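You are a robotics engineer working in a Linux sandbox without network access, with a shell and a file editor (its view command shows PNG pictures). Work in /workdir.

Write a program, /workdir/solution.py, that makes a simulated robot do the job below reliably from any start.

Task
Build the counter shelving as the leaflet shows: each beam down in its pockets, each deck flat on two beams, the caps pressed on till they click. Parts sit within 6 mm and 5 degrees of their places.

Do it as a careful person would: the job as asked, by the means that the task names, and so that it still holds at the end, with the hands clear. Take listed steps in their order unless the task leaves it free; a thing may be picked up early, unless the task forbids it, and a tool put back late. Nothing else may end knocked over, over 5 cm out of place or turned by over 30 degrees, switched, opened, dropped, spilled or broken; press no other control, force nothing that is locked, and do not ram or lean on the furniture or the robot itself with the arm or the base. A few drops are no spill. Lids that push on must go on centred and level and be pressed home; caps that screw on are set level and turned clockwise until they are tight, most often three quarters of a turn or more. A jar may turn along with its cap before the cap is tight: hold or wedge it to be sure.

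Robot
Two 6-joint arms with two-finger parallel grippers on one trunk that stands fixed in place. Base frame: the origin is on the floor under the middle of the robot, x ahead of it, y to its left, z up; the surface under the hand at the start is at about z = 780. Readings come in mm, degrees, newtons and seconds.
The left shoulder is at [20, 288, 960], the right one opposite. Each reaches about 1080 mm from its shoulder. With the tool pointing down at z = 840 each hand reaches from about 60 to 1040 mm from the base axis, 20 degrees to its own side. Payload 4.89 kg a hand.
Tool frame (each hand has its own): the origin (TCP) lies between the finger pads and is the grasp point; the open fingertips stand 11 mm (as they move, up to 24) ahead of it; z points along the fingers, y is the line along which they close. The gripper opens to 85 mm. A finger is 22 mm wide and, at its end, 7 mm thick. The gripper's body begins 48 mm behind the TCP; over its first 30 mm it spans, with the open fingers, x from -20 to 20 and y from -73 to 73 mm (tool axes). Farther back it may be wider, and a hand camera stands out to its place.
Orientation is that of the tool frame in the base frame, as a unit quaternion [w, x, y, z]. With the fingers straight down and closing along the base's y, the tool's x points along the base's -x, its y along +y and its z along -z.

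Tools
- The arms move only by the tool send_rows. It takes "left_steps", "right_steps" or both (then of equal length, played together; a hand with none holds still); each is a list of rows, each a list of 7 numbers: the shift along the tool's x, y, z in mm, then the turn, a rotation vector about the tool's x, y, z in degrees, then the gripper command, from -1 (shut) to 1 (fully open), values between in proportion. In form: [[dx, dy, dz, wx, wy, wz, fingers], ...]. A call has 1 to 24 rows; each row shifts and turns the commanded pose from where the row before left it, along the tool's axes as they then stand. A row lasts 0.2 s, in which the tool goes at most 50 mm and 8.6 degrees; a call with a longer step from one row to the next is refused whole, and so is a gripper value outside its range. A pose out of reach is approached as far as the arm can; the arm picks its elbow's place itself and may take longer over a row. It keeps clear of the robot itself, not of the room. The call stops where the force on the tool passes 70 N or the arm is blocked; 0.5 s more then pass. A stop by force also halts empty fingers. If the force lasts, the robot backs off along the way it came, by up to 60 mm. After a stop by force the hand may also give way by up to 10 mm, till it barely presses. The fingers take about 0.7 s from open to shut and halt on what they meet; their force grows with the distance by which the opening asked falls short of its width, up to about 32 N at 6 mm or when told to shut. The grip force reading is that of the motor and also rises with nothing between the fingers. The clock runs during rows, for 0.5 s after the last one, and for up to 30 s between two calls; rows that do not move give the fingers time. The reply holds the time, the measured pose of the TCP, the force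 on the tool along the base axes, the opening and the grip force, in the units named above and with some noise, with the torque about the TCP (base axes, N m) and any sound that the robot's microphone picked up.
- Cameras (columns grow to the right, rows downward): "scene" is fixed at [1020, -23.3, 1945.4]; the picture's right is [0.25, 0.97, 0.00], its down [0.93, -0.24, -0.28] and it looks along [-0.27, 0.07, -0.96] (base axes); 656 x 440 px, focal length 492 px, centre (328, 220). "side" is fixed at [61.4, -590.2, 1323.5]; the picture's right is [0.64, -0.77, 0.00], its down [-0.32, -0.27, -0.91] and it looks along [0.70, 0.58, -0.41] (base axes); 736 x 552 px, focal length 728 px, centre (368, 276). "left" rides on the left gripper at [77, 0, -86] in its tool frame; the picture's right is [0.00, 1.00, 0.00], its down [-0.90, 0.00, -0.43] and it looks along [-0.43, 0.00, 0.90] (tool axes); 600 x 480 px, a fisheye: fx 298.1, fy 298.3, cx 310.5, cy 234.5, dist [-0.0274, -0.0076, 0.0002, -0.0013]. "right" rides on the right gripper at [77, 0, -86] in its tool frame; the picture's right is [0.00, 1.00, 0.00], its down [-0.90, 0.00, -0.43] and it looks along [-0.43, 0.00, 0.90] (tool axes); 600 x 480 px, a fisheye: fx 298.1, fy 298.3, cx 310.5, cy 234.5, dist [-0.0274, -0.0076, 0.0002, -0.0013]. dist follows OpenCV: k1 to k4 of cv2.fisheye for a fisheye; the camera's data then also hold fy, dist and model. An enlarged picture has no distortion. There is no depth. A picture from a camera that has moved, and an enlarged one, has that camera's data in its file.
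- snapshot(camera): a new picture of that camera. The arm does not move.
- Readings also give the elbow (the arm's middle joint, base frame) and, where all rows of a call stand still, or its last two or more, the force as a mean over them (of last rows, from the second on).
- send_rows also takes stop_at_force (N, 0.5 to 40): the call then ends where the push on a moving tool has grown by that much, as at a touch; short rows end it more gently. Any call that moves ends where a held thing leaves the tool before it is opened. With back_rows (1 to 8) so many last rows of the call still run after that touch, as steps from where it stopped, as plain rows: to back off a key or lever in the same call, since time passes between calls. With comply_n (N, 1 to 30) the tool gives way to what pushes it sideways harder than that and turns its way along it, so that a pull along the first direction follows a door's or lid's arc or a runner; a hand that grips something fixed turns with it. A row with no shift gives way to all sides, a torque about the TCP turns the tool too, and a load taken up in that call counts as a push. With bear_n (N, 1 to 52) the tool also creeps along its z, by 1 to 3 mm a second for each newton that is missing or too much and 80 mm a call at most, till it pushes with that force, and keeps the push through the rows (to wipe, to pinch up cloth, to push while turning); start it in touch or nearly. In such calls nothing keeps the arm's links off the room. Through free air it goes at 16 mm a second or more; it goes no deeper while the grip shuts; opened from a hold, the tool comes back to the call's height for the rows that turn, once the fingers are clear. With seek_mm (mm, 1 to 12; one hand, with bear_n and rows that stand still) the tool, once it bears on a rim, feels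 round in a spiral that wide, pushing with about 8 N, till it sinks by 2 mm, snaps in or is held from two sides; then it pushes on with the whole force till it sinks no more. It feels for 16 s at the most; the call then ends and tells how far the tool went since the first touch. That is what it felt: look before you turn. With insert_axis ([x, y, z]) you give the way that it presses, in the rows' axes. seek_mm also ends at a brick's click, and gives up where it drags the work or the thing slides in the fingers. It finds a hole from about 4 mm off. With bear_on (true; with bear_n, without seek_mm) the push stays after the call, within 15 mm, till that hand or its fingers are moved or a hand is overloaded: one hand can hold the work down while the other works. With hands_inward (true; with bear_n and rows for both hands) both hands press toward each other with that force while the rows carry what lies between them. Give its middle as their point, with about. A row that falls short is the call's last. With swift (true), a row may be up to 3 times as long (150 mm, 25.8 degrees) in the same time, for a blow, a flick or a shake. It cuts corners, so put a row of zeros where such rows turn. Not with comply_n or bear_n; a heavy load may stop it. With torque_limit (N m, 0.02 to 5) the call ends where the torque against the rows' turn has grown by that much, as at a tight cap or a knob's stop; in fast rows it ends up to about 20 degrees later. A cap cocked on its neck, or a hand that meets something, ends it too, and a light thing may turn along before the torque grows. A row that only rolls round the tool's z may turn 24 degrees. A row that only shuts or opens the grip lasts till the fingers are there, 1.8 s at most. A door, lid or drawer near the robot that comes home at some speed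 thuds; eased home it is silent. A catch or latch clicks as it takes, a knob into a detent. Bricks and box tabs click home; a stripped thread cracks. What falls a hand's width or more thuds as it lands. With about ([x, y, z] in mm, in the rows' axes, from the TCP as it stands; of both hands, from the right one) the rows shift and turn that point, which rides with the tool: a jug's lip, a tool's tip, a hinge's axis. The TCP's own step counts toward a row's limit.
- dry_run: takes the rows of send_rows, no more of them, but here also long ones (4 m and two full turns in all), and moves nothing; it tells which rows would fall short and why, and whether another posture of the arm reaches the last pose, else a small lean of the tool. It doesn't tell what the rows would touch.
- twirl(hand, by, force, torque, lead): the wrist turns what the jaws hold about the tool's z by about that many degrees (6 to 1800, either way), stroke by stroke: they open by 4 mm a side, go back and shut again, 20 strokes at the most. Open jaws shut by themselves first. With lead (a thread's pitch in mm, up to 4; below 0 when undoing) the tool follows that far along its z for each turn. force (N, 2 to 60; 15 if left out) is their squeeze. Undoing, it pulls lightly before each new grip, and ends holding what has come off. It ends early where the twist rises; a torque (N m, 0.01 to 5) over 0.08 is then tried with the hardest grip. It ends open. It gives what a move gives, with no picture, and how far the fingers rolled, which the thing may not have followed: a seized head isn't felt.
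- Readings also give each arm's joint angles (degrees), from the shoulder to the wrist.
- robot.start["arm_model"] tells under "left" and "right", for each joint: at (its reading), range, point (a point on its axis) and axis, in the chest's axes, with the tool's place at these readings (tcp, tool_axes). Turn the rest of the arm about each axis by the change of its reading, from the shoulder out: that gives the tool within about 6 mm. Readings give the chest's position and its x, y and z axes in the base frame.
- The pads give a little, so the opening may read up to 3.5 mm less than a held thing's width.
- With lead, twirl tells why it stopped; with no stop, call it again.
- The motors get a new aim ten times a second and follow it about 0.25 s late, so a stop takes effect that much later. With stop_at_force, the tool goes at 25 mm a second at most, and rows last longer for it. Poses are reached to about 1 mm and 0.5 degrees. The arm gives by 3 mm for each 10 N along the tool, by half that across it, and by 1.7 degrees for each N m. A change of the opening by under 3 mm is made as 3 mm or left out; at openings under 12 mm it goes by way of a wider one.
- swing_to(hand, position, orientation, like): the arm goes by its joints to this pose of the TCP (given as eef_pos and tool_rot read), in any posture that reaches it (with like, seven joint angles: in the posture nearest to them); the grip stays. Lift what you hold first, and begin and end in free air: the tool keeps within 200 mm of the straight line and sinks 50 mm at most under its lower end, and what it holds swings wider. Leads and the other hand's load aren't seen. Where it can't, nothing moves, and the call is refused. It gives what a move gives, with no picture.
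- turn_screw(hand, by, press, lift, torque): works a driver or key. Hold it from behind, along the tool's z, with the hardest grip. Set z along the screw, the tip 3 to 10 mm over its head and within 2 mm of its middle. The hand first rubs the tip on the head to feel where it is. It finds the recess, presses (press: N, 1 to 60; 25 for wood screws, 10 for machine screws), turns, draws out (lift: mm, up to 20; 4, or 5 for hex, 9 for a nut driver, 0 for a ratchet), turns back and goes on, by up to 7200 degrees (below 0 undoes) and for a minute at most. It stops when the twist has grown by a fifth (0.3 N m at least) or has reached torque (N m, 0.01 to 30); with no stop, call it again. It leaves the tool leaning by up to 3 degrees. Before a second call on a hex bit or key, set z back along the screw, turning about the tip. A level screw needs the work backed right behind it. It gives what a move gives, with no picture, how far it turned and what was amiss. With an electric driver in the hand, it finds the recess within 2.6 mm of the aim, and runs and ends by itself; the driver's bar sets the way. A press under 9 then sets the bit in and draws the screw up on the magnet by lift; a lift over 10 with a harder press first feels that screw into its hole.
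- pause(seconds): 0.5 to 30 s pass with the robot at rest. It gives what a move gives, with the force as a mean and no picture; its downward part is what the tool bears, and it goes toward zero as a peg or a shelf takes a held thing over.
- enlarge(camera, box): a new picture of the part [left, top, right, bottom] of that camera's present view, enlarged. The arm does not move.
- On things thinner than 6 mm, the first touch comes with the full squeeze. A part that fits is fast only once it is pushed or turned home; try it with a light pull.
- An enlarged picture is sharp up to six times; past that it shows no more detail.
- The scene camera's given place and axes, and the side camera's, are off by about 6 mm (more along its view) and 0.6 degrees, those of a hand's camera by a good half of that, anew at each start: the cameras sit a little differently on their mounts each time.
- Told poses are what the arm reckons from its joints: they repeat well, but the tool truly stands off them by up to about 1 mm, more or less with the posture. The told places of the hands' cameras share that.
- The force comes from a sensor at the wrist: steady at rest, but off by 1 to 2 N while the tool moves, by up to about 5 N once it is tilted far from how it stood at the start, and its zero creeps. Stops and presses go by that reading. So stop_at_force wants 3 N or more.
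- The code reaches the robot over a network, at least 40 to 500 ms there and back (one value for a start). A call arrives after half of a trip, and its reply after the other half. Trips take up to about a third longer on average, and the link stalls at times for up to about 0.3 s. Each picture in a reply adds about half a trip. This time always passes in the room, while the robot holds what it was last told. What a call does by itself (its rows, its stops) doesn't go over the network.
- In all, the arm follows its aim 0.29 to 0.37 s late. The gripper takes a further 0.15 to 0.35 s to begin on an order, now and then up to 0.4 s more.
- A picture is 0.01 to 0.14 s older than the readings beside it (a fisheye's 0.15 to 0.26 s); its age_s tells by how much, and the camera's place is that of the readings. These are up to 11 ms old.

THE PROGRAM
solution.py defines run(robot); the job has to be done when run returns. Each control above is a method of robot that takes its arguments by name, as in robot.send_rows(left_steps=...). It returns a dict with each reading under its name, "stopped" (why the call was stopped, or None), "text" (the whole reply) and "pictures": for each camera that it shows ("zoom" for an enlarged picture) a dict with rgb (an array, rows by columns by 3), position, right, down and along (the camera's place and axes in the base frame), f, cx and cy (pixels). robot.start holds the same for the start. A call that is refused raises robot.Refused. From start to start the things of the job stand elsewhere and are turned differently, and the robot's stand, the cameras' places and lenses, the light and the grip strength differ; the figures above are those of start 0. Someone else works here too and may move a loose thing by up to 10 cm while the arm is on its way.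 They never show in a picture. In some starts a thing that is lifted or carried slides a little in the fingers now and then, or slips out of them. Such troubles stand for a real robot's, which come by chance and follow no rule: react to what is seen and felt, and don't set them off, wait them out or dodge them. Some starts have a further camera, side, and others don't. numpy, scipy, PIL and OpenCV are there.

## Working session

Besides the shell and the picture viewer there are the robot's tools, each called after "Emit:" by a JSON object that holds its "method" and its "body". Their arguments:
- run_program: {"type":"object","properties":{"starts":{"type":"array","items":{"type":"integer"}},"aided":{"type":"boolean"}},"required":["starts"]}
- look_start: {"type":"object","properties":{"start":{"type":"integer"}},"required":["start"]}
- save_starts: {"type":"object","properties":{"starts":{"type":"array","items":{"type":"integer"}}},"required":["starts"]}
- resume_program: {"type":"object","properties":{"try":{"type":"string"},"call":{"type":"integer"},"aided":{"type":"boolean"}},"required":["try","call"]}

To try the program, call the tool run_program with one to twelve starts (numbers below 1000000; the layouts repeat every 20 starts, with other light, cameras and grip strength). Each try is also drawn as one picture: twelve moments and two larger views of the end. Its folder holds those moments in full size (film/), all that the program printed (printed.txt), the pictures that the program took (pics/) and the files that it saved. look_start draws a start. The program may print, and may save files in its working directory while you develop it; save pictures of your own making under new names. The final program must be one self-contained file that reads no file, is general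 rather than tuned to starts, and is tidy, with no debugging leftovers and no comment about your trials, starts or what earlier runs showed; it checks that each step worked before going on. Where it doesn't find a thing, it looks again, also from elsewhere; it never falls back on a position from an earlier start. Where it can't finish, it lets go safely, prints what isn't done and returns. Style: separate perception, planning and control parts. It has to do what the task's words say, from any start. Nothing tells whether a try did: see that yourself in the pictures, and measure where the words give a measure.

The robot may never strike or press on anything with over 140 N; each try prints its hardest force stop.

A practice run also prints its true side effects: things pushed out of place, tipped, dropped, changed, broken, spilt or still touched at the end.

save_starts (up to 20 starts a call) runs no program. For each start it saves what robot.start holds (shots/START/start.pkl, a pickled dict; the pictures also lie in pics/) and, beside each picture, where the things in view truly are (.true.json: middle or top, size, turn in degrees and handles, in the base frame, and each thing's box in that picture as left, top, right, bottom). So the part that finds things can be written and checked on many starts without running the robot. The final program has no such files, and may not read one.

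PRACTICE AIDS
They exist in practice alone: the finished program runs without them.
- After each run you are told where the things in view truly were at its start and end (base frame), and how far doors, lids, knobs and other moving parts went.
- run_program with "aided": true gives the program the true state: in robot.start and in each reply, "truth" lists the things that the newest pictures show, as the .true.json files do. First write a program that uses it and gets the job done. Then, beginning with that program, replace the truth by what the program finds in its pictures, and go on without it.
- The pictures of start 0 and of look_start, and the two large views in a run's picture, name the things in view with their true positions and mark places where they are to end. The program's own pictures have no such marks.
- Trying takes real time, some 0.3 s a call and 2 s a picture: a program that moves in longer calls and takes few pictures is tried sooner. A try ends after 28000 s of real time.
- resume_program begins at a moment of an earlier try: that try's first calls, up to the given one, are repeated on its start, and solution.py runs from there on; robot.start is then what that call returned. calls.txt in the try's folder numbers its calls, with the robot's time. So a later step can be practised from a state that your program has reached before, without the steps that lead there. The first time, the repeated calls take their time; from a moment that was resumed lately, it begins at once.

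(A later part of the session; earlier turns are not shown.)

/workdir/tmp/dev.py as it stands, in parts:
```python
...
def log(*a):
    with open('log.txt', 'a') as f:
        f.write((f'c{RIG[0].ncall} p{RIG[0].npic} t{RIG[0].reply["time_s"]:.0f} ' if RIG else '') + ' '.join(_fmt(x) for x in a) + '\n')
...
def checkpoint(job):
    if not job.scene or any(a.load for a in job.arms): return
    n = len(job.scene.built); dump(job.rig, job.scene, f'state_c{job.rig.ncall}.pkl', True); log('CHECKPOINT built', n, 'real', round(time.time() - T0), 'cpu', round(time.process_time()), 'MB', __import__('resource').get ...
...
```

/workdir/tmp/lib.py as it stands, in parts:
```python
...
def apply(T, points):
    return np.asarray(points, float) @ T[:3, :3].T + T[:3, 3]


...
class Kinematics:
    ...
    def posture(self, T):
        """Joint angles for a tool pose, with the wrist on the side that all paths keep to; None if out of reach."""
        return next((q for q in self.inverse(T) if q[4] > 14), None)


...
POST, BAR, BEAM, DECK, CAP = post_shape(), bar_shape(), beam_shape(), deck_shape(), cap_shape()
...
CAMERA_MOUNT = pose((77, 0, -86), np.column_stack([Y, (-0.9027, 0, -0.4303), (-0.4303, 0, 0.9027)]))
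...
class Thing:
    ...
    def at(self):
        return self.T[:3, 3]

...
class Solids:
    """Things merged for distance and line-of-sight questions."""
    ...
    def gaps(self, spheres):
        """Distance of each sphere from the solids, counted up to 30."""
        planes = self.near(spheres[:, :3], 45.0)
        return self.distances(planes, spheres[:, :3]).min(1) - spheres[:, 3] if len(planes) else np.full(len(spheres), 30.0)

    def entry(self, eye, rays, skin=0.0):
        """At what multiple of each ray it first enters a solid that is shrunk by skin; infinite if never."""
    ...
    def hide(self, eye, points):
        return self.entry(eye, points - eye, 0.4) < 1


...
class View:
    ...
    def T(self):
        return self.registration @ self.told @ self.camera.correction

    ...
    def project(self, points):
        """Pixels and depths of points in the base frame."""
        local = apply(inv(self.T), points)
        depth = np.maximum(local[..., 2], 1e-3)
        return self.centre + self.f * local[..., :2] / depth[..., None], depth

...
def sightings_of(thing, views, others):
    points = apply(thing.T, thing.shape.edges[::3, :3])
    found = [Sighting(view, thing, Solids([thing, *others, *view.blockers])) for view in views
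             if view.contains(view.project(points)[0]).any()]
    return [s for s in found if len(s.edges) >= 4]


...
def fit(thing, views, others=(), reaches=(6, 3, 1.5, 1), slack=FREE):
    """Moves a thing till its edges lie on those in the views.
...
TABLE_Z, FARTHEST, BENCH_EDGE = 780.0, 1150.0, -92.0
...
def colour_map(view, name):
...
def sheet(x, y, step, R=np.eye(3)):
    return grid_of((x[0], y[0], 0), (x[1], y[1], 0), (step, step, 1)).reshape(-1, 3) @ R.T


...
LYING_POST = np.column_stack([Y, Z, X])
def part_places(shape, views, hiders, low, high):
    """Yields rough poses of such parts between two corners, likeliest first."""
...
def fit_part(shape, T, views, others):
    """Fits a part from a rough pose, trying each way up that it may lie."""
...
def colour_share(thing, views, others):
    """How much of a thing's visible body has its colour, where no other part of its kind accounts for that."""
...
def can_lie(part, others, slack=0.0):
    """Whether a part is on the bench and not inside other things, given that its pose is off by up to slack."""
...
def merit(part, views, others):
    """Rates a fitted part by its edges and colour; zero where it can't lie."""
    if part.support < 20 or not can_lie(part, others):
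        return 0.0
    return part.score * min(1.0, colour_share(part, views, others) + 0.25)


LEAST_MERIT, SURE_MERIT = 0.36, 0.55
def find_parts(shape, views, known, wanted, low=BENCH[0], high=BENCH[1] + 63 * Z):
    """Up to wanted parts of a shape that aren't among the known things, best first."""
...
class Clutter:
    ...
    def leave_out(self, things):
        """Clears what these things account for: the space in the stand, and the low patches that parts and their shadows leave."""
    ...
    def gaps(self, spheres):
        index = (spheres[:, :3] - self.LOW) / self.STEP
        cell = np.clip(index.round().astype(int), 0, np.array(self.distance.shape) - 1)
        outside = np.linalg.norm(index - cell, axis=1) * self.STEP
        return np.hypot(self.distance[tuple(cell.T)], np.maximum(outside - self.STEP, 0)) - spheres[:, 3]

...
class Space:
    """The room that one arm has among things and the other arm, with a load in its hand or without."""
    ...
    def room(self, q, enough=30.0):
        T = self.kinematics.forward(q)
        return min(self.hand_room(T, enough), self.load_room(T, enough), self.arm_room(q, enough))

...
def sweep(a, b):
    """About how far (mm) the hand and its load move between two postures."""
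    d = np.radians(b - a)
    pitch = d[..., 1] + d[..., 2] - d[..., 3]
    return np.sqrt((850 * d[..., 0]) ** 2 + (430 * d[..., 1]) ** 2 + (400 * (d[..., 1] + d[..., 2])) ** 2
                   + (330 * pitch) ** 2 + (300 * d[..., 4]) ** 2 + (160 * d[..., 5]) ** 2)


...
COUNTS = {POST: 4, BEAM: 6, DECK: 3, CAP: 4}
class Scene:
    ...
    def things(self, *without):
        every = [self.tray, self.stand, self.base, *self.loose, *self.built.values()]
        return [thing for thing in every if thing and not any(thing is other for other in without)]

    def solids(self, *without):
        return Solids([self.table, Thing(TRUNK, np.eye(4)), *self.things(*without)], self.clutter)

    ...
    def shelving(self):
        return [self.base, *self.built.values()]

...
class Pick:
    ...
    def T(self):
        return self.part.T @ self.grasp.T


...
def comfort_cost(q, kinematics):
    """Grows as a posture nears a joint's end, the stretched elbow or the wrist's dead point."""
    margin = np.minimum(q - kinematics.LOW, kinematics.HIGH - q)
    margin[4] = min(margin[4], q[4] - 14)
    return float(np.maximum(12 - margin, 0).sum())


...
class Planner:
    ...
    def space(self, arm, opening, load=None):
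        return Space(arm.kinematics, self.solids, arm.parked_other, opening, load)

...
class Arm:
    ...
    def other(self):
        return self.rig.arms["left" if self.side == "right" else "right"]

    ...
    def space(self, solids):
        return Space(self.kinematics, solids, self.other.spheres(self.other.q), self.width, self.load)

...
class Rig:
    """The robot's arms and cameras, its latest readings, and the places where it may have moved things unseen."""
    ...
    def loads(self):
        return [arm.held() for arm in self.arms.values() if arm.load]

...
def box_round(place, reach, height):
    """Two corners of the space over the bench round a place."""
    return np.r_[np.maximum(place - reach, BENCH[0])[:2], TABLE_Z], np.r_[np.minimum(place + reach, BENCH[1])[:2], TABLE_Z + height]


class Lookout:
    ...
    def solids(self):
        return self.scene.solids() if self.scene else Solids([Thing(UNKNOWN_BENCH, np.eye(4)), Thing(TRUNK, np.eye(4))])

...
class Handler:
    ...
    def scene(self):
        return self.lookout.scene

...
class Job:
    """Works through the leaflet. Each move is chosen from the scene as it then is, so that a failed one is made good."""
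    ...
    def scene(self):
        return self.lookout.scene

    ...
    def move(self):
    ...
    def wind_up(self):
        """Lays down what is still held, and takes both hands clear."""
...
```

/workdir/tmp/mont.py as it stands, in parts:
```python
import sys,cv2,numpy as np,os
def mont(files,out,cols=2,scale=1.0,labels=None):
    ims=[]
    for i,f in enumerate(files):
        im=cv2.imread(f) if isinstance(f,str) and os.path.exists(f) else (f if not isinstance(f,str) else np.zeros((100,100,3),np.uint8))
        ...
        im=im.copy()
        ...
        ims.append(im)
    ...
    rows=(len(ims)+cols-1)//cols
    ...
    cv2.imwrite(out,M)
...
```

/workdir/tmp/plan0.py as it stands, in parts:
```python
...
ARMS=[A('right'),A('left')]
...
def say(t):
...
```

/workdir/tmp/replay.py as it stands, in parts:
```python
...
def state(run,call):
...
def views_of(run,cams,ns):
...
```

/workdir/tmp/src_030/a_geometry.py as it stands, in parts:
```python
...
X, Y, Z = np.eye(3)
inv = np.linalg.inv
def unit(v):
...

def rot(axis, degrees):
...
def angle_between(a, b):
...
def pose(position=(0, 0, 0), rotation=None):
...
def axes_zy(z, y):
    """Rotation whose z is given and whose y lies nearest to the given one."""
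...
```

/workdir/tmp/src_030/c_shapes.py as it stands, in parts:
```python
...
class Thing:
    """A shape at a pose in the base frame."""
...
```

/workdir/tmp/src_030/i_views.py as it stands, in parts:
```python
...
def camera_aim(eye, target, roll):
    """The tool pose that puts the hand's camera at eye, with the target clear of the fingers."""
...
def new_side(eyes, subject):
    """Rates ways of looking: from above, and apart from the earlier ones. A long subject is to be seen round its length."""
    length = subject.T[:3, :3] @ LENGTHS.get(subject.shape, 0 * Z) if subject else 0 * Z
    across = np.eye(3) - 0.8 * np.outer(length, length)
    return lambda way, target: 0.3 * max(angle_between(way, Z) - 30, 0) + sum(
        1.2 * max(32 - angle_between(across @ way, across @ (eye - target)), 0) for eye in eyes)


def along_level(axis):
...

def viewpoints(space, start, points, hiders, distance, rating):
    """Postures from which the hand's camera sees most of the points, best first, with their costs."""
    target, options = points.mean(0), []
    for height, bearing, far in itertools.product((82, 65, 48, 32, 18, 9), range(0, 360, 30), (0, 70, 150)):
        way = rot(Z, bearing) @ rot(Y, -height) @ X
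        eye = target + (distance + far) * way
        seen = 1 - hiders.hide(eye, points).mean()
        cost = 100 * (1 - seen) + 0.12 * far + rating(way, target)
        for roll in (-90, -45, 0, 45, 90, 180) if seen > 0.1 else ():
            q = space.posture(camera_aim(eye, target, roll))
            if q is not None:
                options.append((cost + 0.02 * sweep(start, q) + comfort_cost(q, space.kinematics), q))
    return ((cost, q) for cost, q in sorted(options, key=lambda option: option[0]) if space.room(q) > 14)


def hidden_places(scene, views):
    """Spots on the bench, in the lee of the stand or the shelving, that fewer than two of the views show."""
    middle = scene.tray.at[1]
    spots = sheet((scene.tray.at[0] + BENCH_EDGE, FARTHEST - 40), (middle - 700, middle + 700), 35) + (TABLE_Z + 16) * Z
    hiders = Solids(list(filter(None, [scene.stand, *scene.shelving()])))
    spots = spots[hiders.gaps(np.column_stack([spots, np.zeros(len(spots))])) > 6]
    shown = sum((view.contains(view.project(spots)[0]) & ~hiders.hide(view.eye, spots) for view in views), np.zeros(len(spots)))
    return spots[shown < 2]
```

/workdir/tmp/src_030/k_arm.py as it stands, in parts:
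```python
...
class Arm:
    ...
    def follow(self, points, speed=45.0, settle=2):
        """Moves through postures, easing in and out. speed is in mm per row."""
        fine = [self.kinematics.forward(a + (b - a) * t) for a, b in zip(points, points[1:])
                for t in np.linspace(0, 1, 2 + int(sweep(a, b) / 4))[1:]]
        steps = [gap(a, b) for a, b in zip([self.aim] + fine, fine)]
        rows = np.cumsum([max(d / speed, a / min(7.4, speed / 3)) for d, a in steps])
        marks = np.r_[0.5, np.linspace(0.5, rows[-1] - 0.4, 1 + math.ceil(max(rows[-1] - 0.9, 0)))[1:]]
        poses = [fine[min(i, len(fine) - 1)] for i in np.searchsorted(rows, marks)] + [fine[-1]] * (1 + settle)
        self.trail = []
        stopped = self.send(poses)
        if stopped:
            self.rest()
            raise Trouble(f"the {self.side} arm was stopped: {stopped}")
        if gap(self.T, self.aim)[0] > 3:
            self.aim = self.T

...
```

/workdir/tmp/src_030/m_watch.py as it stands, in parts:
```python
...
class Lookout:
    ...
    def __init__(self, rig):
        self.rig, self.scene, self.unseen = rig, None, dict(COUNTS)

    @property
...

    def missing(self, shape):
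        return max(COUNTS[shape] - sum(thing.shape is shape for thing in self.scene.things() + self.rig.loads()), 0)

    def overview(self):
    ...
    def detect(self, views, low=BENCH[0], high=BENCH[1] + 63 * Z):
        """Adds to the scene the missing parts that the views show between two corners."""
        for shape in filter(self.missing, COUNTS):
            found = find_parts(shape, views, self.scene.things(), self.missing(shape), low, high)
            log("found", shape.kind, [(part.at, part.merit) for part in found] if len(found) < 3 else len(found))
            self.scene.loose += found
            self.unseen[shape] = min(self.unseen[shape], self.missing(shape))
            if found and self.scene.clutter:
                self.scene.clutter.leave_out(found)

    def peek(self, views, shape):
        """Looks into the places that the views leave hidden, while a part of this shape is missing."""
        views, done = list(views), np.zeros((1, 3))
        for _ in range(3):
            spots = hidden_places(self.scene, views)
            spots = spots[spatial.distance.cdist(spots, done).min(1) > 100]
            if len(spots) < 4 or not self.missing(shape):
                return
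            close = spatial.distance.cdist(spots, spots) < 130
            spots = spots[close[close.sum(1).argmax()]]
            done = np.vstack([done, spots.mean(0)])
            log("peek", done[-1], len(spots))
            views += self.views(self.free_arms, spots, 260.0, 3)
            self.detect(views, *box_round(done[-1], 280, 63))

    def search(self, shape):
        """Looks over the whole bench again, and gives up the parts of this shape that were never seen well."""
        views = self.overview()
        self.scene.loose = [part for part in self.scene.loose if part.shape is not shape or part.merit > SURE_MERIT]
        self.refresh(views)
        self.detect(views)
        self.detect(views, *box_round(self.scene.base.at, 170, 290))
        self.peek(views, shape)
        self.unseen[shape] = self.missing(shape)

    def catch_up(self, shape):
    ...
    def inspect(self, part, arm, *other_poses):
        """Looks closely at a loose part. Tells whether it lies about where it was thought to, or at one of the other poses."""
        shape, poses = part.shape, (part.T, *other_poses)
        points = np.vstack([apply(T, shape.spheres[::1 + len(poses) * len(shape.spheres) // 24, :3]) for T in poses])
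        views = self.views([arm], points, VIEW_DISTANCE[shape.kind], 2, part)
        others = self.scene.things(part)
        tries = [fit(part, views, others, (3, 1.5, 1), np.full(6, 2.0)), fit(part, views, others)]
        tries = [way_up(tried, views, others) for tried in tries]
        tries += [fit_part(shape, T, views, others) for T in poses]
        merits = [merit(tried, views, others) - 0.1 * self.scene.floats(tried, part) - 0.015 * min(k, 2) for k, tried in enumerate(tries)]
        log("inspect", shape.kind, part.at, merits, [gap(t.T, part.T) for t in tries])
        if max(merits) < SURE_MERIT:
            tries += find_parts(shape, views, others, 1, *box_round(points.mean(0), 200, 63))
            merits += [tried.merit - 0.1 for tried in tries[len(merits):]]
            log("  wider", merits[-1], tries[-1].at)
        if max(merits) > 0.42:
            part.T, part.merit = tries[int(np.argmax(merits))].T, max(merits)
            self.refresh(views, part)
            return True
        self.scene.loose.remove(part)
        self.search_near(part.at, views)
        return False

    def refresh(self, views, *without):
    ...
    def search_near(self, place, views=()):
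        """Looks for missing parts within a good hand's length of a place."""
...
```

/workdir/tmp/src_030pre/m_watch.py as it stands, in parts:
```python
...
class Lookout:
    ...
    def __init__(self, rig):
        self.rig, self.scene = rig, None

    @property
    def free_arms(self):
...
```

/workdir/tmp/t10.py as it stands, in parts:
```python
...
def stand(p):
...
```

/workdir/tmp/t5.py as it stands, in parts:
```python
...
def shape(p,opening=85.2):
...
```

```bash
cd /workdir/tmp; cat > w13.py <<'E'
from replay import *
for run,call in(('030_start107',184),('030_start119',138)):
    sc,cams=state(run,call); print(run,sc.stand.T.round(2),[say(t) for t in sc.loose if t.shape is POST])
    st=Solids([sc.stand]); hid=Solids(sc.things())
    spots=sheet((sc.stand.at[0]+10,1130),(sc.stand.at[1]-200,sc.stand.at[1]+200),20)+(TABLE_Z+12)*Z
    spots=spots[(st.gaps(np.c_[spots,0*spots[:,0]])>6)&np.isfinite([st.entry(s,Z[None])[0] for s in spots])]
    print(len(spots),spots.min(0),spots.max(0))
    t0=time.time(); opts=[]
    for side in(-1,1):
      arm=ARMS[(side+1)//2]; space=Space(arm.kinematics,sc.solids(),arm.parked_other,85)
      for x,y,z in itertools.product(range(930,1131,25),(230,260,300,350),(815,835,860,890,930)):
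        eye=np.array([x,sc.stand.at[1]+side*y,z],float); seen=~hid.hide(eye,spots)
        if seen.sum()<10: continue
        target=spots[seen].mean(0); ok=[]
        for roll,off,dn in itertools.product(range(0,360,30),(0,-20,20),(-13,0)):
            zz=unit(target-eye); R=axes_zy(zz,-Z)@rot(Z,roll)@rot(Y,off)@rot(X,dn)
            q=space.posture(pose(eye,R)@inv(CAMERA_MOUNT))
            if q is not None and q[2]>8 and space.room(q)>12: ok.append((roll,off,dn))
        if ok: opts.append((seen.sum(),eye,len(ok),ok[:3],seen))
    print(time.time()-t0,len(opts))
    for side in(-1,1):
        for o in sorted([o for o in opts if (o[1][1]-sc.stand.at[1])*side>0],key=lambda o:-o[0])[:10]: print(o[:4])
E
export OMP_NUM_THREADS=1; grep -n "def axes_zy" -A6 ../src/a_geometry.py; python3 w13.py
```

```text
54:def axes_zy(z, y):
55-    """Rotation whose z is given and whose y lies nearest to the given one."""
56-    z = unit(z)
57-    x = unit(np.cross(y, z))
58-    return np.column_stack([x, np.cross(z, x), z])
59-
60-
030_start107 [[  0.05   0.01   1.   931.66]
 [ -0.     1.    -0.01  99.64]
 [ -1.    -0.     0.05 974.95]
 [  0.     0.     0.     1.  ]] []
189 [ 961.66 -100.36  792.  ] [1121.66  299.64  792.  ]
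7.200868606567383 96
(np.int64(179), array([ 955.  , -250.36,  815.  ]), 2, [(180, -20, 0), (180, 20, 0)])
(np.int64(172), array([1005.  , -250.36,  835.  ]), 1, [(150, 0, 0)])
(np.int64(171), array([ 955.  , -200.36,  815.  ]), 3, [(150, 20, -13), (180, 20, -13), (180, 20, 0)])
(np.int64(157), array([ 980.  , -250.36,  835.  ]), 2, [(180, 0, 0), (180, -20, 0)])
(np.int64(143), array([ 980.  , -200.36,  835.  ]), 1, [(150, 20, -13)])
(np.int64(142), array([ 955.  , -250.36,  835.  ]), 5, [(180, -20, -13), (180, -20, 0), (180, 20, -13)])
(np.int64(140), array([1030.  , -250.36,  860.  ]), 3, [(120, 20, -13), (150, 0, -13), (150, 0, 0)])
(np.int64(125), array([1005.  , -250.36,  860.  ]), 6, [(150, 0, -13), (150, 0, 0), (150, -20, 0)])
(np.int64(123), array([ 955.  , -200.36,  835.  ]), 1, [(210, -20, 0)])
(np.int64(111), array([ 980.  , -250.36,  860.  ]), 6, [(150, 0, 0), (150, -20, 0), (150, 20, -13)])
(np.int64(189), array([1005.  ,  399.64,  815.  ]), 2, [(180, 20, -13), (180, 20, 0)])
(np.int64(189), array([1005.  ,  449.64,  815.  ]), 3, [(180, 20, -13), (180, 20, 0), (210, 0, -13)])
(np.int64(189), array([1055.  ,  449.64,  835.  ]), 1, [(210, 20, 0)])
(np.int64(187), array([980.  , 449.64, 815.  ]), 2, [(180, 0, 0), (180, 20, 0)])
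(np.int64(184), array([980.  , 399.64, 815.  ]), 2, [(150, 20, -13), (210, -20, -13)])
(np.int64(182), array([1030.  ,  449.64,  835.  ]), 2, [(210, 0, 0), (210, 20, 0)])
(np.int64(179), array([980.  , 359.64, 815.  ]), 1, [(150, 20, -13)])
(np.int64(168), array([1005.  ,  449.64,  835.  ]), 5, [(180, 20, -13), (180, 20, 0), (210, 0, -13)])
(np.int64(159), array([1005.  ,  399.64,  835.  ]), 1, [(180, 20, 0)])
(np.int64(152), array([980.  , 449.64, 835.  ]), 4, [(180, 0, 0), (180, 20, -13), (180, 20, 0)])
030_start119 [[  0.08  -0.09   0.99 929.41]
 [  0.01   1.     0.08  52.85]
 [ -1.     0.     0.08 973.03]
 [  0.     0.     0.     1.  ]] []
185 [ 939.41 -147.15  792.  ] [1119.41  252.85  792.  ]
7.2879958152771 87
(np.int64(148), array([ 955.  , -297.15,  815.  ]), 4, [(180, 0, -13), (180, 0, 0), (180, -20, 0)])
(np.int64(141), array([1005.  , -297.15,  835.  ]), 1, [(180, -20, 0)])
(np.int64(139), array([ 955.  , -247.15,  815.  ]), 2, [(180, 20, -13), (180, 20, 0)])
(np.int64(130), array([1055.  , -297.15,  860.  ]), 1, [(120, 20, -13)])
(np.int64(129), array([ 980.  , -297.15,  835.  ]), 2, [(150, 0, -13), (180, -20, 0)])
(np.int64(129), array([1005.  , -247.15,  835.  ]), 1, [(150, 20, -13)])
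(np.int64(118), array([1030.  , -297.15,  860.  ]), 3, [(120, 0, 0), (150, 0, -13), (150, 0, 0)])
(np.int64(116), array([ 955.  , -297.15,  835.  ]), 8, [(150, 0, -13), (150, 20, -13), (180, 0, -13)])
(np.int64(113), array([ 980.  , -247.15,  835.  ]), 1, [(150, 20, -13)])
(np.int64(103), array([1005.  , -297.15,  860.  ]), 6, [(150, 0, -13), (150, 0, 0), (150, -20, 0)])
(np.int64(180), array([1030.  ,  402.85,  835.  ]), 2, [(210, 0, 0), (210, 20, 0)])
(np.int64(177), array([1005.  ,  402.85,  835.  ]), 5, [(180, 20, -13), (180, 20, 0), (210, 0, -13)])
(np.int64(165), array([1055.  ,  402.85,  860.  ]), 1, [(210, 20, 0)])
(np.int64(162), array([980.  , 402.85, 835.  ]), 6, [(180, 0, 0), (180, 20, -13), (180, 20, 0)])
(np.int64(148), array([1030.  ,  402.85,  860.  ]), 2, [(210, 20, -13), (210, 20, 0)])
(np.int64(146), array([955.  , 402.85, 835.  ]), 8, [(150, 20, -13), (150, 20, 0), (180, 0, -13)])
(np.int64(133), array([1005.  ,  402.85,  860.  ]), 6, [(180, 20, -13), (180, 20, 0), (210, 0, 0)])
(np.int64(131), array([930.  , 402.85, 835.  ]), 8, [(150, 0, -13), (150, 20, -13), (150, 20, 0)])
(np.int64(118), array([980.  , 402.85, 860.  ]), 9, [(180, 0, 0), (180, 20, -13), (180, 20, 0)])
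(np.int64(111), array([1055.  ,  402.85,  890.  ]), 2, [(210, 20, 0), (240, 20, 0)])
```

```bash
cd /workdir; head -20 src/a_geometry.py; python3 - <<'E'
import re
def sub(f,a,b,n=1):
    s=open(f).read(); assert s.count(a)>=1,(f,a); open(f,'w').write(s.replace(a,b)) if n==0 else open(f,'w').write(s.replace(a,b,n))
sub('src/k_arm.py',"2 + int(sweep(a, b) / 4))","2 + int(sweep(a, b) / 3))")
sub('src/k_arm.py',"min(7.4, speed / 3)","min(7.0, speed / 3)")
s=open('src/i_views.py').read()
a=s.index('def viewpoints'); b=s.index('def hidden_places')
s=s[:a]+'''def viewpoints(space, start, points, hiders, distance, rating):
    """Yields the postures from which the hand's camera sees most of the points, best first, with their costs."""
    target, options = points.mean(0), []
    for height, far in itertools.product((82, 65, 48, 32, 20, 12, 7), (0, 70, 150)):
        for way in (rot(Z, bearing) @ rot(Y, -height) @ X for bearing in range(0, 360, 30 if height > 25 else 10)):
            eye = target + (distance + far) * way
            seen = 1 - hiders.hide(eye, points).mean()
            if seen > 0.1:
                options.append((100 * (1 - seen) + 0.12 * far + rating(way, target), tuple(eye), ()))
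    heapq.heapify(options)
    while options:
        cost, eye, q = heapq.heappop(options)
        if q and space.room(np.array(q)) > 14:
            yield cost, np.array(q)
        for roll in () if q else range(0, 360, 30):
            q = space.posture(camera_aim(eye, target, 0, roll))
            if q is not None:
                heapq.heappush(options, (cost + 0.02 * sweep(start, q) + comfort_cost(q, space.kinematics), eye, tuple(q)))


'''+s[b:]
open('src/i_views.py','w').write(s)
E
grep -n "camera_aim" src/*.py
```

```text
import contextlib
import copy
import functools
import itertools
import math

import cv2
import numpy as np
from scipy import ndimage, optimize, sparse, spatial
from scipy.spatial.transform import Rotation

X, Y, Z = np.eye(3)
inv = np.linalg.inv


def unit(v):
    v = np.asarray(v, float)
    return v / max(np.linalg.norm(v), 1e-12)


src/i_views.py:16:def camera_aim(eye, target, roll):
src/i_views.py:26:        T = camera_aim((x, BENCH_MIDDLE + s * y, z), (target_x, BENCH_MIDDLE + s * target_y, TABLE_Z + 10), s * roll)
src/i_views.py:59:            q = space.posture(camera_aim(eye, target, 0, roll))
```

```bash
cd /workdir; cat > tmp/ed.py <<'E'
def sub(f,a,b):
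    f='/workdir/src/'+f; s=open(f).read(); assert s.count(a)==1,(f,a,s.count(a)); open(f,'w').write(s.replace(a,b))
E
cd tmp; python3 - <<'E'
from ed import sub
sub('a_geometry.py',"import functools\n","import functools\nimport heapq\n")
sub('i_views.py','''def camera_aim(eye, target, roll):
    """The tool pose that puts the hand's camera at eye, with the target clear of the fingers."""
    z = unit(np.subtract(target, eye))
    y = unit(np.cross(z, rot(Z, roll) @ Y))
''','''def camera_aim(eye, target, right):
    """The tool pose that puts the hand's camera at eye, with the target clear of the fingers and the picture's right as given."""
    z = unit(np.subtract(target, eye))
    y = unit(np.cross(z, right))
''')
sub('i_views.py',"TABLE_Z + 10), s * roll)","TABLE_Z + 10), rot(Z, s * roll) @ Y)")
sub('i_views.py',"camera_aim(eye, target, 0, roll)","camera_aim(eye, target, rot(unit(target - eye), roll) @ np.cross(target - eye, Z))")
sub('i_views.py','''    return lambda way, target: 0.3 * max(angle_between(way, Z) - 30, 0) + sum(
        1.2 * max(32 - angle_between(across @ way, across @ (eye - target)), 0) for eye in eyes)
''','''    return lambda way, target: 0.3 * max(angle_between(way, Z) - 30, 0) + sum(
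        1.2 * max(32 - angle_between(across @ way, across @ (eye - target)), 0) + 10 * max(7 - angle_between(way, eye - target), 0)
        for eye in eyes)
''')
sub('m_watch.py','''    def missing(self, shape):
        return max(COUNTS[shape] - sum(thing.shape is shape for thing in self.scene.things() + self.rig.loads()), 0)
''','''    def missing(self, shape, least_merit=0.0):
        """How many parts of a shape aren't known, or not that well."""
        known = [part for part in self.scene.loose if part.merit >= least_merit] + self.scene.shelving() + self.rig.loads()
        return max(COUNTS[shape] - sum(thing.shape is shape for thing in known), 0)
''')
sub('m_watch.py','''        for shape in filter(self.missing, COUNTS):
            found = find_parts(shape, views, self.scene.things(), self.missing(shape), low, high)
            log("found", shape.kind, [(part.at, part.merit) for part in found] if len(found) < 3 else len(found))
            self.scene.loose += found
            self.unseen[shape] = min(self.unseen[shape], self.missing(shape))
            if found and self.scene.clutter:
                self.scene.clutter.leave_out(found)
''','''        for shape in (shape for shape in COUNTS if self.missing(shape, SURE_MERIT)):
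            found = find_parts(shape, views, self.scene.things(), self.missing(shape, SURE_MERIT), low, high)
            log("found", shape.kind, [(part.at, part.merit) for part in found] if len(found) < 3 else len(found))
            found = [part for part in found if part.merit > SURE_MERIT or all(math.dist(part.at, place) > 120 for place in self.refuted[shape])]
            alike = sorted([part for part in self.scene.loose if part.shape is shape] + found, key=lambda part: -part.merit)
            surplus = alike[len(alike) - len(found) + self.missing(shape):]
            self.scene.loose = [part for part in self.scene.loose + found if part not in surplus]
            self.unseen[shape] = min(self.unseen[shape], self.missing(shape, SURE_MERIT))
            if found and self.scene.clutter:
                self.scene.clutter.leave_out([part for part in found if part not in surplus])
''')
sub('m_watch.py',"self.rig, self.scene, self.unseen = rig, None, dict(COUNTS)\n","self.rig, self.scene = rig, None\n        self.unseen, self.refuted = dict(COUNTS), {shape: [] for shape in COUNTS}\n")
sub('m_watch.py',"if len(spots) < 4 or not self.missing(shape):","if len(spots) < 4 or not self.missing(shape, SURE_MERIT):")
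sub('m_watch.py','''        self.scene.loose.remove(part)
        self.search_near(part.at, views)
''','''        self.scene.loose.remove(part)
        self.refuted[shape] += [part.at] * (part.merit < SURE_MERIT)
        self.search_near(part.at, views)
''')
sub('m_watch.py',"        self.unseen[shape] = self.missing(shape)\n","        self.unseen[shape] = self.missing(shape, SURE_MERIT)\n")
E
cat > e40.py <<'E'
def run(robot):
    job = Job(Rig(robot)); lo = job.lookout
    job.move(); checkpoint(job)
    for t in job.scene.loose:
        if t.shape is POST: log('post', t.T, t.merit)
    for t in [t for t in job.scene.loose if t.shape is POST and t.at[0] > 930]:
        for arm in job.arms:
            if t in job.scene.loose: lo.inspect(t, arm); log('post', t.T, t.merit)
    checkpoint(job); job.wind_up()
E
cd ..; tmp/build.sh tmp/dev.py tmp/e40.py
```

```text
(no output)
```

```bash
cd /workdir/tmp; python3 - <<'E'
from ed import sub
s=open('/workdir/src/m_watch.py').read()
a=s.index("            found = [part for part in found if part.merit > SURE_MERIT or"); b=s.index("    def peek(")
s=s[:a]+'''            for part in found:
                self.admit(part)
            self.unseen[shape] = min(self.unseen[shape], self.missing(shape, SURE_MERIT))

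    def admit(self, part):
        """Takes a newly found part into the scene. One that is seen well takes the place of one that isn't."""
        shape, sure = part.shape, part.merit > SURE_MERIT
        if sure and not self.missing(shape):
            self.scene.loose.remove(min((other for other in self.scene.loose if other.shape is shape), key=lambda other: other.merit))
        if self.missing(shape) and (sure or all(math.dist(part.at, place) > 120 for place in self.refuted[shape])):
            self.scene.loose.append(part)
            if self.scene.clutter:
                self.scene.clutter.leave_out([part])

'''+s[b:]
open('/workdir/src/m_watch.py','w').write(s)
E
cd ..; tmp/build.sh tmp/dev.py tmp/e40.py
```

```text
(no output)
```

Emit:
{"method": "run_program", "body": {"starts": [107,119]}}

```text
start 107: the program ran to its end; ended at 210 s after 71 calls; force stops 0; side effects: none; picture: runs/031_start107/film.png
truly, at the start (base frame, mm): shelving post middle [1096.0, -337.0, 787.0], turned -160.0 degrees; shelving post middle [1074.0, -169.0, 787.0], turned 128.0 degrees; shelving post middle [872.0, -181.0, 825.0], turned -146.0 degrees; shelving beam middle [776.0, -229.0, 801.0], turned -90.0 degrees; shelving beam middle [742.0, -230.0, 799.0], turned -90.0 degrees; shelving beam middle [710.0, -230.0, 801.0], turned -90.0 degrees; shelving beam middle [575.0, -193.0, 791.0], turned 90.0 degrees; shelving beam middle [648.0, -230.0, 799.0], turned -90.0 degrees; shelving beam middle [615.0, -230.0, 799.0], turned -90.0 degrees; shelving deck middle [648.0, 425.0, 806.0], turned -90.0 degrees; shelving deck middle [767.0, 425.0, 806.0], turned -90.0 degrees; shelving deck middle [888.0, 441.0, 806.0], turned 99.0 degrees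; post cap middle [574.0, 276.0, 790.0], turned 125.0 degrees; post cap middle [688.0, 308.0, 797.0], turned -76.0 degrees; post cap middle [635.0, -82.0, 797.0], turned -90.0 degrees; post cap middle [699.0, -82.0, 797.0], turned -89.0 degrees
truly, at the end (base frame, mm): shelving post middle [1096.0, -337.0, 787.0], turned -160.0 degrees; shelving post middle [1074.0, -169.0, 787.0], turned 128.0 degrees; shelving post middle [872.0, -181.0, 825.0], turned -146.0 degrees; shelving beam middle [776.0, -229.0, 801.0], turned -90.0 degrees; shelving beam middle [742.0, -230.0, 799.0], turned -90.0 degrees; shelving beam middle [710.0, -230.0, 801.0], turned -90.0 degrees; shelving beam middle [575.0, -193.0, 791.0], turned 90.0 degrees; shelving beam middle [648.0, -230.0, 799.0], turned -90.0 degrees; shelving beam middle [615.0, -230.0, 799.0], turned -90.0 degrees; shelving deck middle [648.0, 425.0, 806.0], turned -90.0 degrees; shelving deck middle [767.0, 425.0, 806.0], turned -90.0 degrees; shelving deck middle [888.0, 441.0, 806.0], turned 99.0 degrees; post cap middle [574.0, 276.0, 790.0], turned 125.0 degrees; post cap middle [688.0, 308.0, 797.0], turned -76.0 degrees; post cap middle [635.0, -82.0, 797.0], turned -90.0 degrees; post cap middle [699.0, -82.0, 797.0], turned -89.0 degrees

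start 119: the program ran to its end; ended at 127 s after 46 calls; force stops 0; side effects: none; picture: runs/031_start119/film.png
truly, at the start (base frame, mm): shelving post middle [856.0, -157.0, 811.0], turned -156.0 degrees; shelving post middle [765.0, -250.0, 816.0], turned 179.0 degrees; shelving post middle [976.0, 20.0, 787.0], turned -174.0 degrees; shelving post middle [859.0, -264.0, 913.0], turned 96.0 degrees; shelving beam middle [780.0, -280.0, 799.0], turned -90.0 degrees; shelving beam middle [747.0, -280.0, 799.0], turned -90.0 degrees; shelving beam middle [715.0, -280.0, 799.0], turned -90.0 degrees; shelving beam middle [682.0, -280.0, 799.0], turned -90.0 degrees; shelving beam middle [649.0, -280.0, 799.0], turned -90.0 degrees; shelving beam middle [615.0, -280.0, 799.0], turned -90.0 degrees; shelving deck middle [657.0, 407.0, 806.0], turned 92.0 degrees; shelving deck middle [759.0, 376.0, 806.0], turned -90.0 degrees; shelving deck middle [949.0, 380.0, 805.0], turned 98.0 degrees; post cap middle [578.0, 234.0, 790.0], turned 105.0 degrees; post cap middle [697.0, 232.0, 797.0], turned -90.0 degrees; post cap middle [634.0, -132.0, 797.0], turned -90.0 degrees
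truly, at the end (base frame, mm): shelving post middle [856.0, -157.0, 811.0], turned -156.0 degrees; shelving post middle [765.0, -250.0, 816.0], turned 179.0 degrees; shelving post middle [976.0, 20.0, 787.0], turned -174.0 degrees; shelving post middle [859.0, -264.0, 913.0], turned 96.0 degrees; shelving beam middle [780.0, -280.0, 799.0], turned -90.0 degrees; shelving beam middle [747.0, -280.0, 799.0], turned -90.0 degrees; shelving beam middle [715.0, -280.0, 799.0], turned -90.0 degrees; shelving beam middle [682.0, -280.0, 799.0], turned -90.0 degrees; shelving beam middle [649.0, -280.0, 799.0], turned -90.0 degrees; shelving beam middle [615.0, -280.0, 799.0], turned -90.0 degrees; shelving deck middle [657.0, 407.0, 806.0], turned 92.0 degrees; shelving deck middle [759.0, 376.0, 806.0], turned -90.0 degrees; shelving deck middle [949.0, 380.0, 805.0], turned 98.0 degrees; post cap middle [578.0, 234.0, 790.0], turned 105.0 degrees; post cap middle [697.0, 232.0, 797.0], turned -90.0 degrees; post cap middle [634.0, -132.0, 797.0], turned -90.0 degrees
```

```bash
cd /workdir; cut -c1-220 runs/031_start107/log.txt; cut -c1-220 runs/031_start119/log.txt; cat tmp/pp.py
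```

```text
c36 p16 t63 found post 3
c36 p16 t63 found beam 6
c36 p16 t63 found deck 3
c36 p16 t63 found cap 4
c36 p16 t63 peek [1022.2 89.9 796.0] 25
c47 p19 t129 found post []
c47 p19 t129 CHECKPOINT built 0 real 130 cpu 39 MB 665
c47 p19 t129 post [1095.4 -337.5 785.9 88.8 17.0 14.6] 0.88
c47 p19 t129 post [1073.0 -169.5 786.1 47.2 96.5 96.3] 0.72
c47 p19 t129 post [871.3 -182.2 824.5 32.4 -107.8 -107.9] 0.79
c51 p21 t145 inspect post [1095.4 -337.5 785.9] [0.86 0.84 0.83] [[0.66 0.67] [0.66 0.84] [0.66 0.84]]
c51 p21 t145 post [1095.0 -337.1 786.2 88.9 16.5 15.1] 0.86
c57 p23 t163 inspect post [1095.0 -337.1 786.2] [0.86 0.84 0.83] [[1.86 0.42] [1.91 0.50] [1.91 0.50]]
c57 p23 t163 post [1096.5 -337.9 787.0 88.9 16.1 15.4] 0.86
c63 p25 t181 inspect post [1073.7 -169.3 787.1] [0.83 0.81 0.80] [[1.44 0.38] [1.47 0.49] [1.47 0.49]]
c63 p25 t181 post [1073.1 -169.8 786.0 46.8 96.4 96.0] 0.83
c69 p27 t201 inspect post [1073.1 -169.8 786.0] [0.82 0.80 -0.03] [[1.86 0.34] [1.90 0.41] [2.65 145.1]]
c69 p27 t201 post [1073.0 -169.2 787.7 47.2 96.3 96.2] 0.82
c69 p27 t201 CHECKPOINT built 0 real 186 cpu 44 MB 665
c36 p16 t61 found post 4
c36 p16 t61 found beam 6
c36 p16 t61 found deck 3
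c36 p16 t61 found cap 4
c36 p16 t61 peek [1023.5 59.5 796.0] 23
c45 p19 t114 found post []
c45 p19 t114 found beam []
c45 p19 t114 CHECKPOINT built 0 real 119 cpu 38 MB 659
c45 p19 t114 post [859.3 -264.3 912.6 -0.04 -0.03 96.1] 0.79
c45 p19 t114 post [765.5 -249.6 815.9 1.17 126.9 126.9] 0.68
c45 p19 t114 post [856.4 -156.8 810.5 45.5 -129.3 -114.9] 0.78
c45 p19 t114 post [786.4 -834.4 805.5 -30.8 82.7 -29.0] 0.38
c45 p19 t114 CHECKPOINT built 0 real 119 cpu 38 MB 659
# usage: pp.py RUN out cols scale n1 n2 ...   (montage of the program's n-th pictures; a-b ranges)
import sys,glob,os
sys.path.insert(0,'/workdir/tmp')
from mont import mont
run,out,cols,scale=sys.argv[1:5]
fs=sorted(glob.glob(f'/workdir/runs/{run}/pics/*_zoom.png'),key=lambda f:int(os.path.basename(f).split('_')[0]))
ns=[]
for a in sys.argv[5:]:
    ns+=list(range(int(a.split('-')[0]),int(a.split('-')[-1])+1))
mont([fs[n-1] for n in ns],out,int(cols),float(scale),[f'p{n}' for n in ns])
```

```bash
cd /workdir/tmp; cat > w14.py <<'E'
from replay import *
rows=[]
for run,call,ns in(('031_start107',47,[17,18,19]),('031_start119',45,[17,18,19])):
  sc,cams=state(run,call); ims=[];ms=[]
  for v in views_of(run,cams,ns):
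    print(v.eye.round(),v.f,v.size)
    g=(255*(v.rgb[...,::-1]/160.).clip(0,1)**.6).astype(np.uint8)
    m=cv2.cvtColor((255*colour_map(v,'post')).astype(np.uint8),cv2.COLOR_GRAY2BGR)
    def pad(x):
        o=np.zeros((600,600,3),np.uint8); o[:x.shape[0],:x.shape[1]]=x; return o
    ims.append(pad(g)); ms.append(pad(m))
  rows+=[np.hstack(ims)]
cv2.imwrite('m1.png',cv2.resize(np.vstack(rows),None,fx=.9,fy=.9))
E
python3 w14.py
```

```text
[1020. -316.  846.] 758.1 [600 600]
[960. 410. 833.] 630.6 [600 600]
[ 948. -309.  848.] 840.6 [600 600]
[1024. -344.  848.] 868.2 [600 600]
[ 956. -339.  848.] 918.4 [600 600]
[885. 434. 882.] 842.7 [600 600]
```

View /workdir/tmp/m1.png

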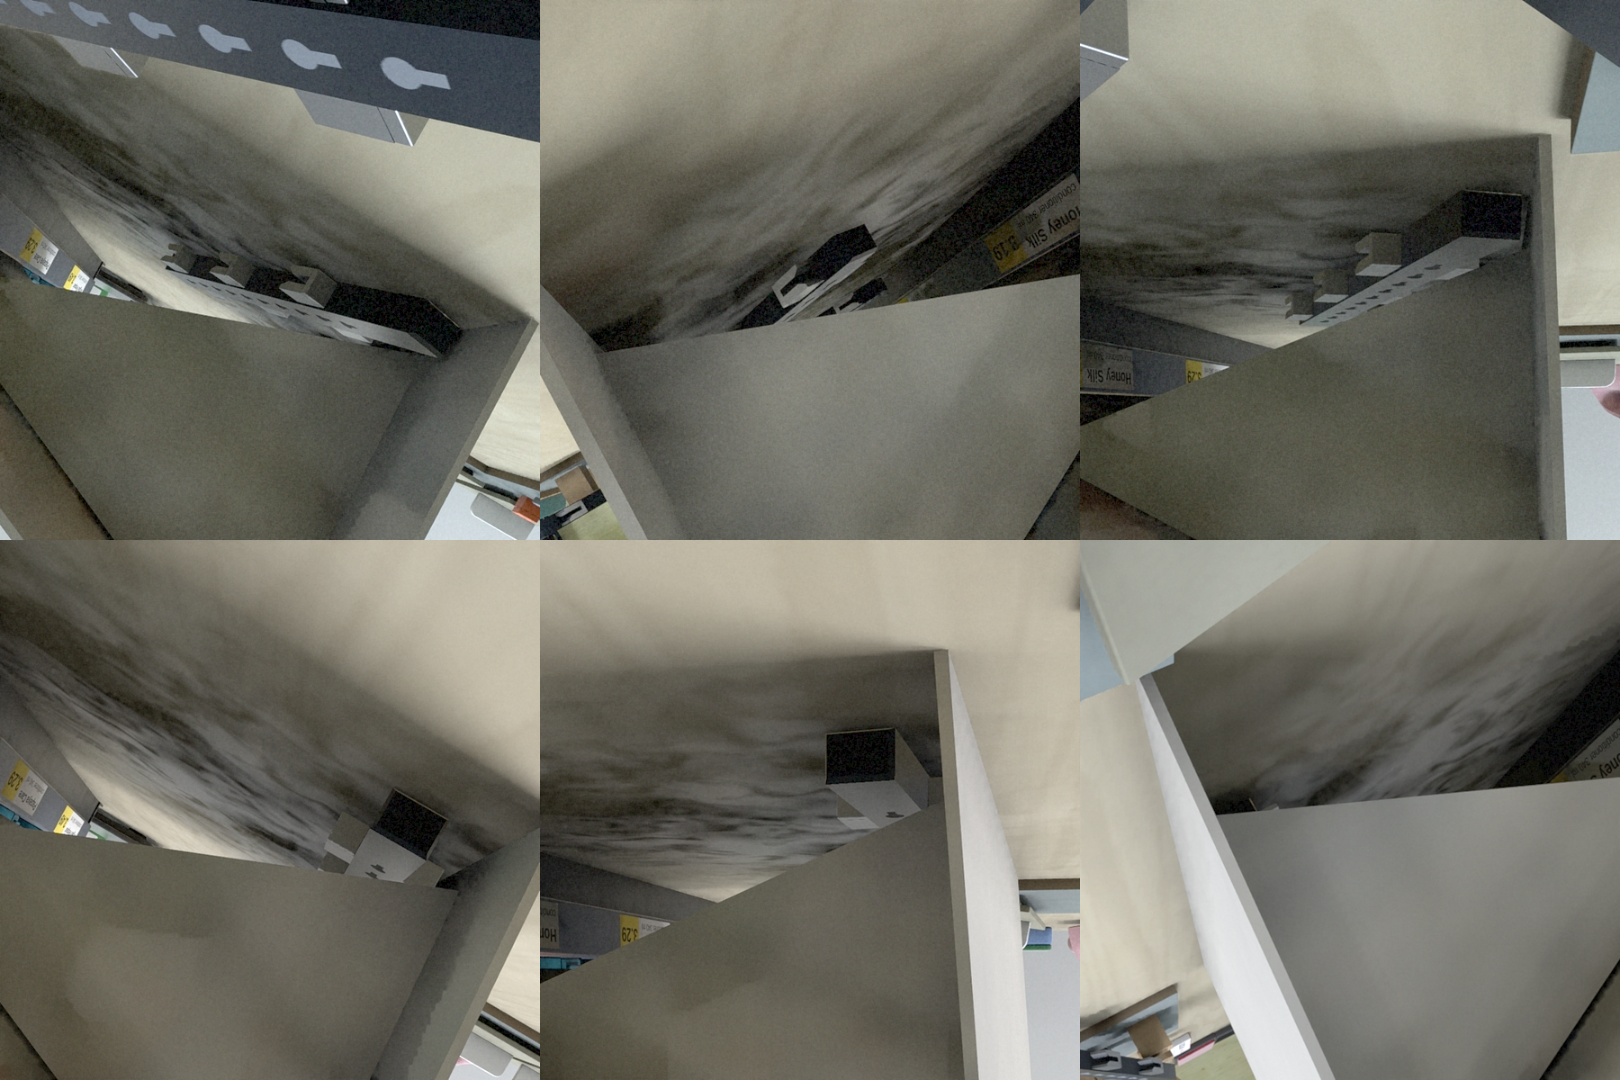

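```bash
cd /workdir/tmp; cat > w15.py <<'E'
from replay import *
rows=[]
for run,call,ns,at,az in(('031_start107',47,[17,18,19],(1010,46,787),63),('031_start119',45,[17,18,19],(976,20,787),96)):
  sc,cams=state(run,call); vs=views_of(run,cams,ns); al=views_of(run,cams,range(1,17))+vs; oth=sc.things()
  for flip in(0,180):
    T=pose(at,rot(Z,az+flip)@LYING_POST)
    f=fit(Thing(POST,T),vs,oth); print(flip,say(f),f.score,f.support,colour_share(f,vs,oth),merit(f,vs,oth),merit(f,al,oth))
    if not flip: good=f
  f=fit_part(POST,pose(at,rot(Z,az)@LYING_POST),vs,oth); print('fit_part',say(f),f.score,merit(f,vs,oth))
  lo,hi=box_round(np.array([1022,80,796.]),280,63)
  for T in itertools.islice(part_places(POST,al,[sc.stand],lo,np.minimum(hi,(1250,1e4,1e4))),14): print('  ',say(Thing(POST,T)),can_lie(Thing(POST,T),oth,6))
  ms=[]
  for v in vs:
    m=cv2.cvtColor((255*colour_map(v,'post')).astype(np.uint8),cv2.COLOR_GRAY2BGR)
    for s in sightings_of(good,[v],oth):
        for u in v.project(apply(good.T,s.edges[:,:3]))[0]: cv2.circle(m,tuple(int(a) for a in u),2,(0,0,255),-1)
    ms.append(m)
  rows.append(np.hstack(ms))
cv2.imwrite('m1.png',cv2.resize(np.vstack(rows),None,fx=.7,fy=.7))
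E
python3 w15.py; sed -n '/^def post_shape/,/^def beam_shape/p' ../src/c_shapes.py
```

```text
0 [1010   39  787] az63 el-0 roll0 0.5426371760517149 154.65159517473876 0.8857775330543518 0.5426371760517149 0.5426371760517149
180 [1012   39  787] az-119 el0 roll8 0.4569470733098631 136.62717491964906 0.8899080157279968 0.4569470733098631 0.4569470733098631
fit_part [1003    4  786] az62 el0 roll24 0.5054333621409991 0.5054333621409991
   [1218  184  836] az90 el0 roll0 False
   [1082 -164  787] az39 el0 roll0 False
   [ 874 -176  829] az129 el0 roll0 True
   [1154   64  836] az66 el0 roll0 False
   [1230   96  829] az72 el-13 roll0 False
   [1002   20  787] az60 el0 roll0 True
   [1206  344  836] az84 el-13 roll0 False
   [1170   28  836] az72 el0 roll0 False
   [1062  204  822] az159 el-13 roll0 True
   [1058  184  815] az159 el-13 roll0 True
   [1234  204  829] az90 el0 roll0 False
   [1174  -16  836] az72 el13 roll0 False
   [ 866 -144  794] az126 el6 roll0 True
   [1146  304  836] az84 el-6 roll0 True
0 [975  18 787] az96 el0 roll0 0.5254362945604121 32.05161396818514 0.4409226179122925 0.36303582018381436 0.3864402027674341
180 [976  19 788] az-84 el-0 roll2 0.3514385962827452 24.24926314350942 0.393280029296875 0.22607343051281698 0.2361376061962762
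fit_part [973  -2 782] az-90 el-2 roll87 0.23558896878517432 0.0
   [1226  180  836] az102 el6 roll0 False
   [1146   36  836] az63 el-6 roll0 True
   [ 838 -108  801] az111 el-13 roll0 False
   [1242  -36  836] az96 el-6 roll0 False
   [1214  -16  794] az108 el0 roll0 False
   [1174 -132  808] az84 el-6 roll0 False
   [1222  136  836] az108 el13 roll0 False
   [1154 -100  829] az78 el-13 roll0 False
   [1250  260  801] az90 el-6 roll0 False
   [ 770 -192  801] az90 el13 roll0 True
   [1002  -40  787] az72 el-6 roll0 True
   [1234  216  836] az96 el0 roll0 False
   [1162  288  836] az99 el-6 roll0 False
   [1254  -80  836] az123 el13 roll0 False
def post_shape():
    """Origin in the middle, z toward the top end, x toward the pockets."""
    pockets = [block((10 * s, 22 * s), (-6, 6), (-67 + LEVEL_PITCH * k, -45 + LEVEL_PITCH * k))
               for k in range(3) for s in (-1, 1)]
    shape = Shape("post", [box(10, 7, (-125, 125))] + pockets, 7.0)
    shape.outline(box(10, 7, (-122.5, 122.5)), DARK, without=(4, 5))
    shape.outline(tapered((9, 6), (10, 7), (-125, -122.5)), DARK)
    shape.outline(tapered((10, 7), (9, 6), (122.5, 125)), DARK)
    for pocket in pockets:
        shape.outline(pocket, ANY)
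    for side, k in itertools.product((-1, 1), range(10)):
        z, y = -73.0 + 19 * k, 7.0 * side
        head = [(3.5 * math.sin(a), y, z - 3.5 * math.cos(a)) for a in np.radians([45, 135, 225, 315])]
        shape.patch(np.array(head) * [1.29, 1, 1.29] - [0, 0, 0.29 * z], side * Y, LIGHT, 5.0, closed=False)
        shape.line((-1.5, y, z - 7.6), (1.5, y, z - 7.6), side * Y, side * Y, -Z, LIGHT, False, 3.0)
    shape.spheres = np.vstack([fill(shape.solids[0], 7)] + [fill(p, 6) for p in pockets])
    shape.coloured = np.abs(shape.spheres[:, 0]) < 10
    return shape


def bar_shape():
    """A post's long edges alone."""
    shape = Shape("post", [box(10, 7, (-125, 125))], 12.0)
    shape.outline(box(10, 7, (-108, 108)), DARK, without=(4, 5))
    return shape


def beam_shape():
```

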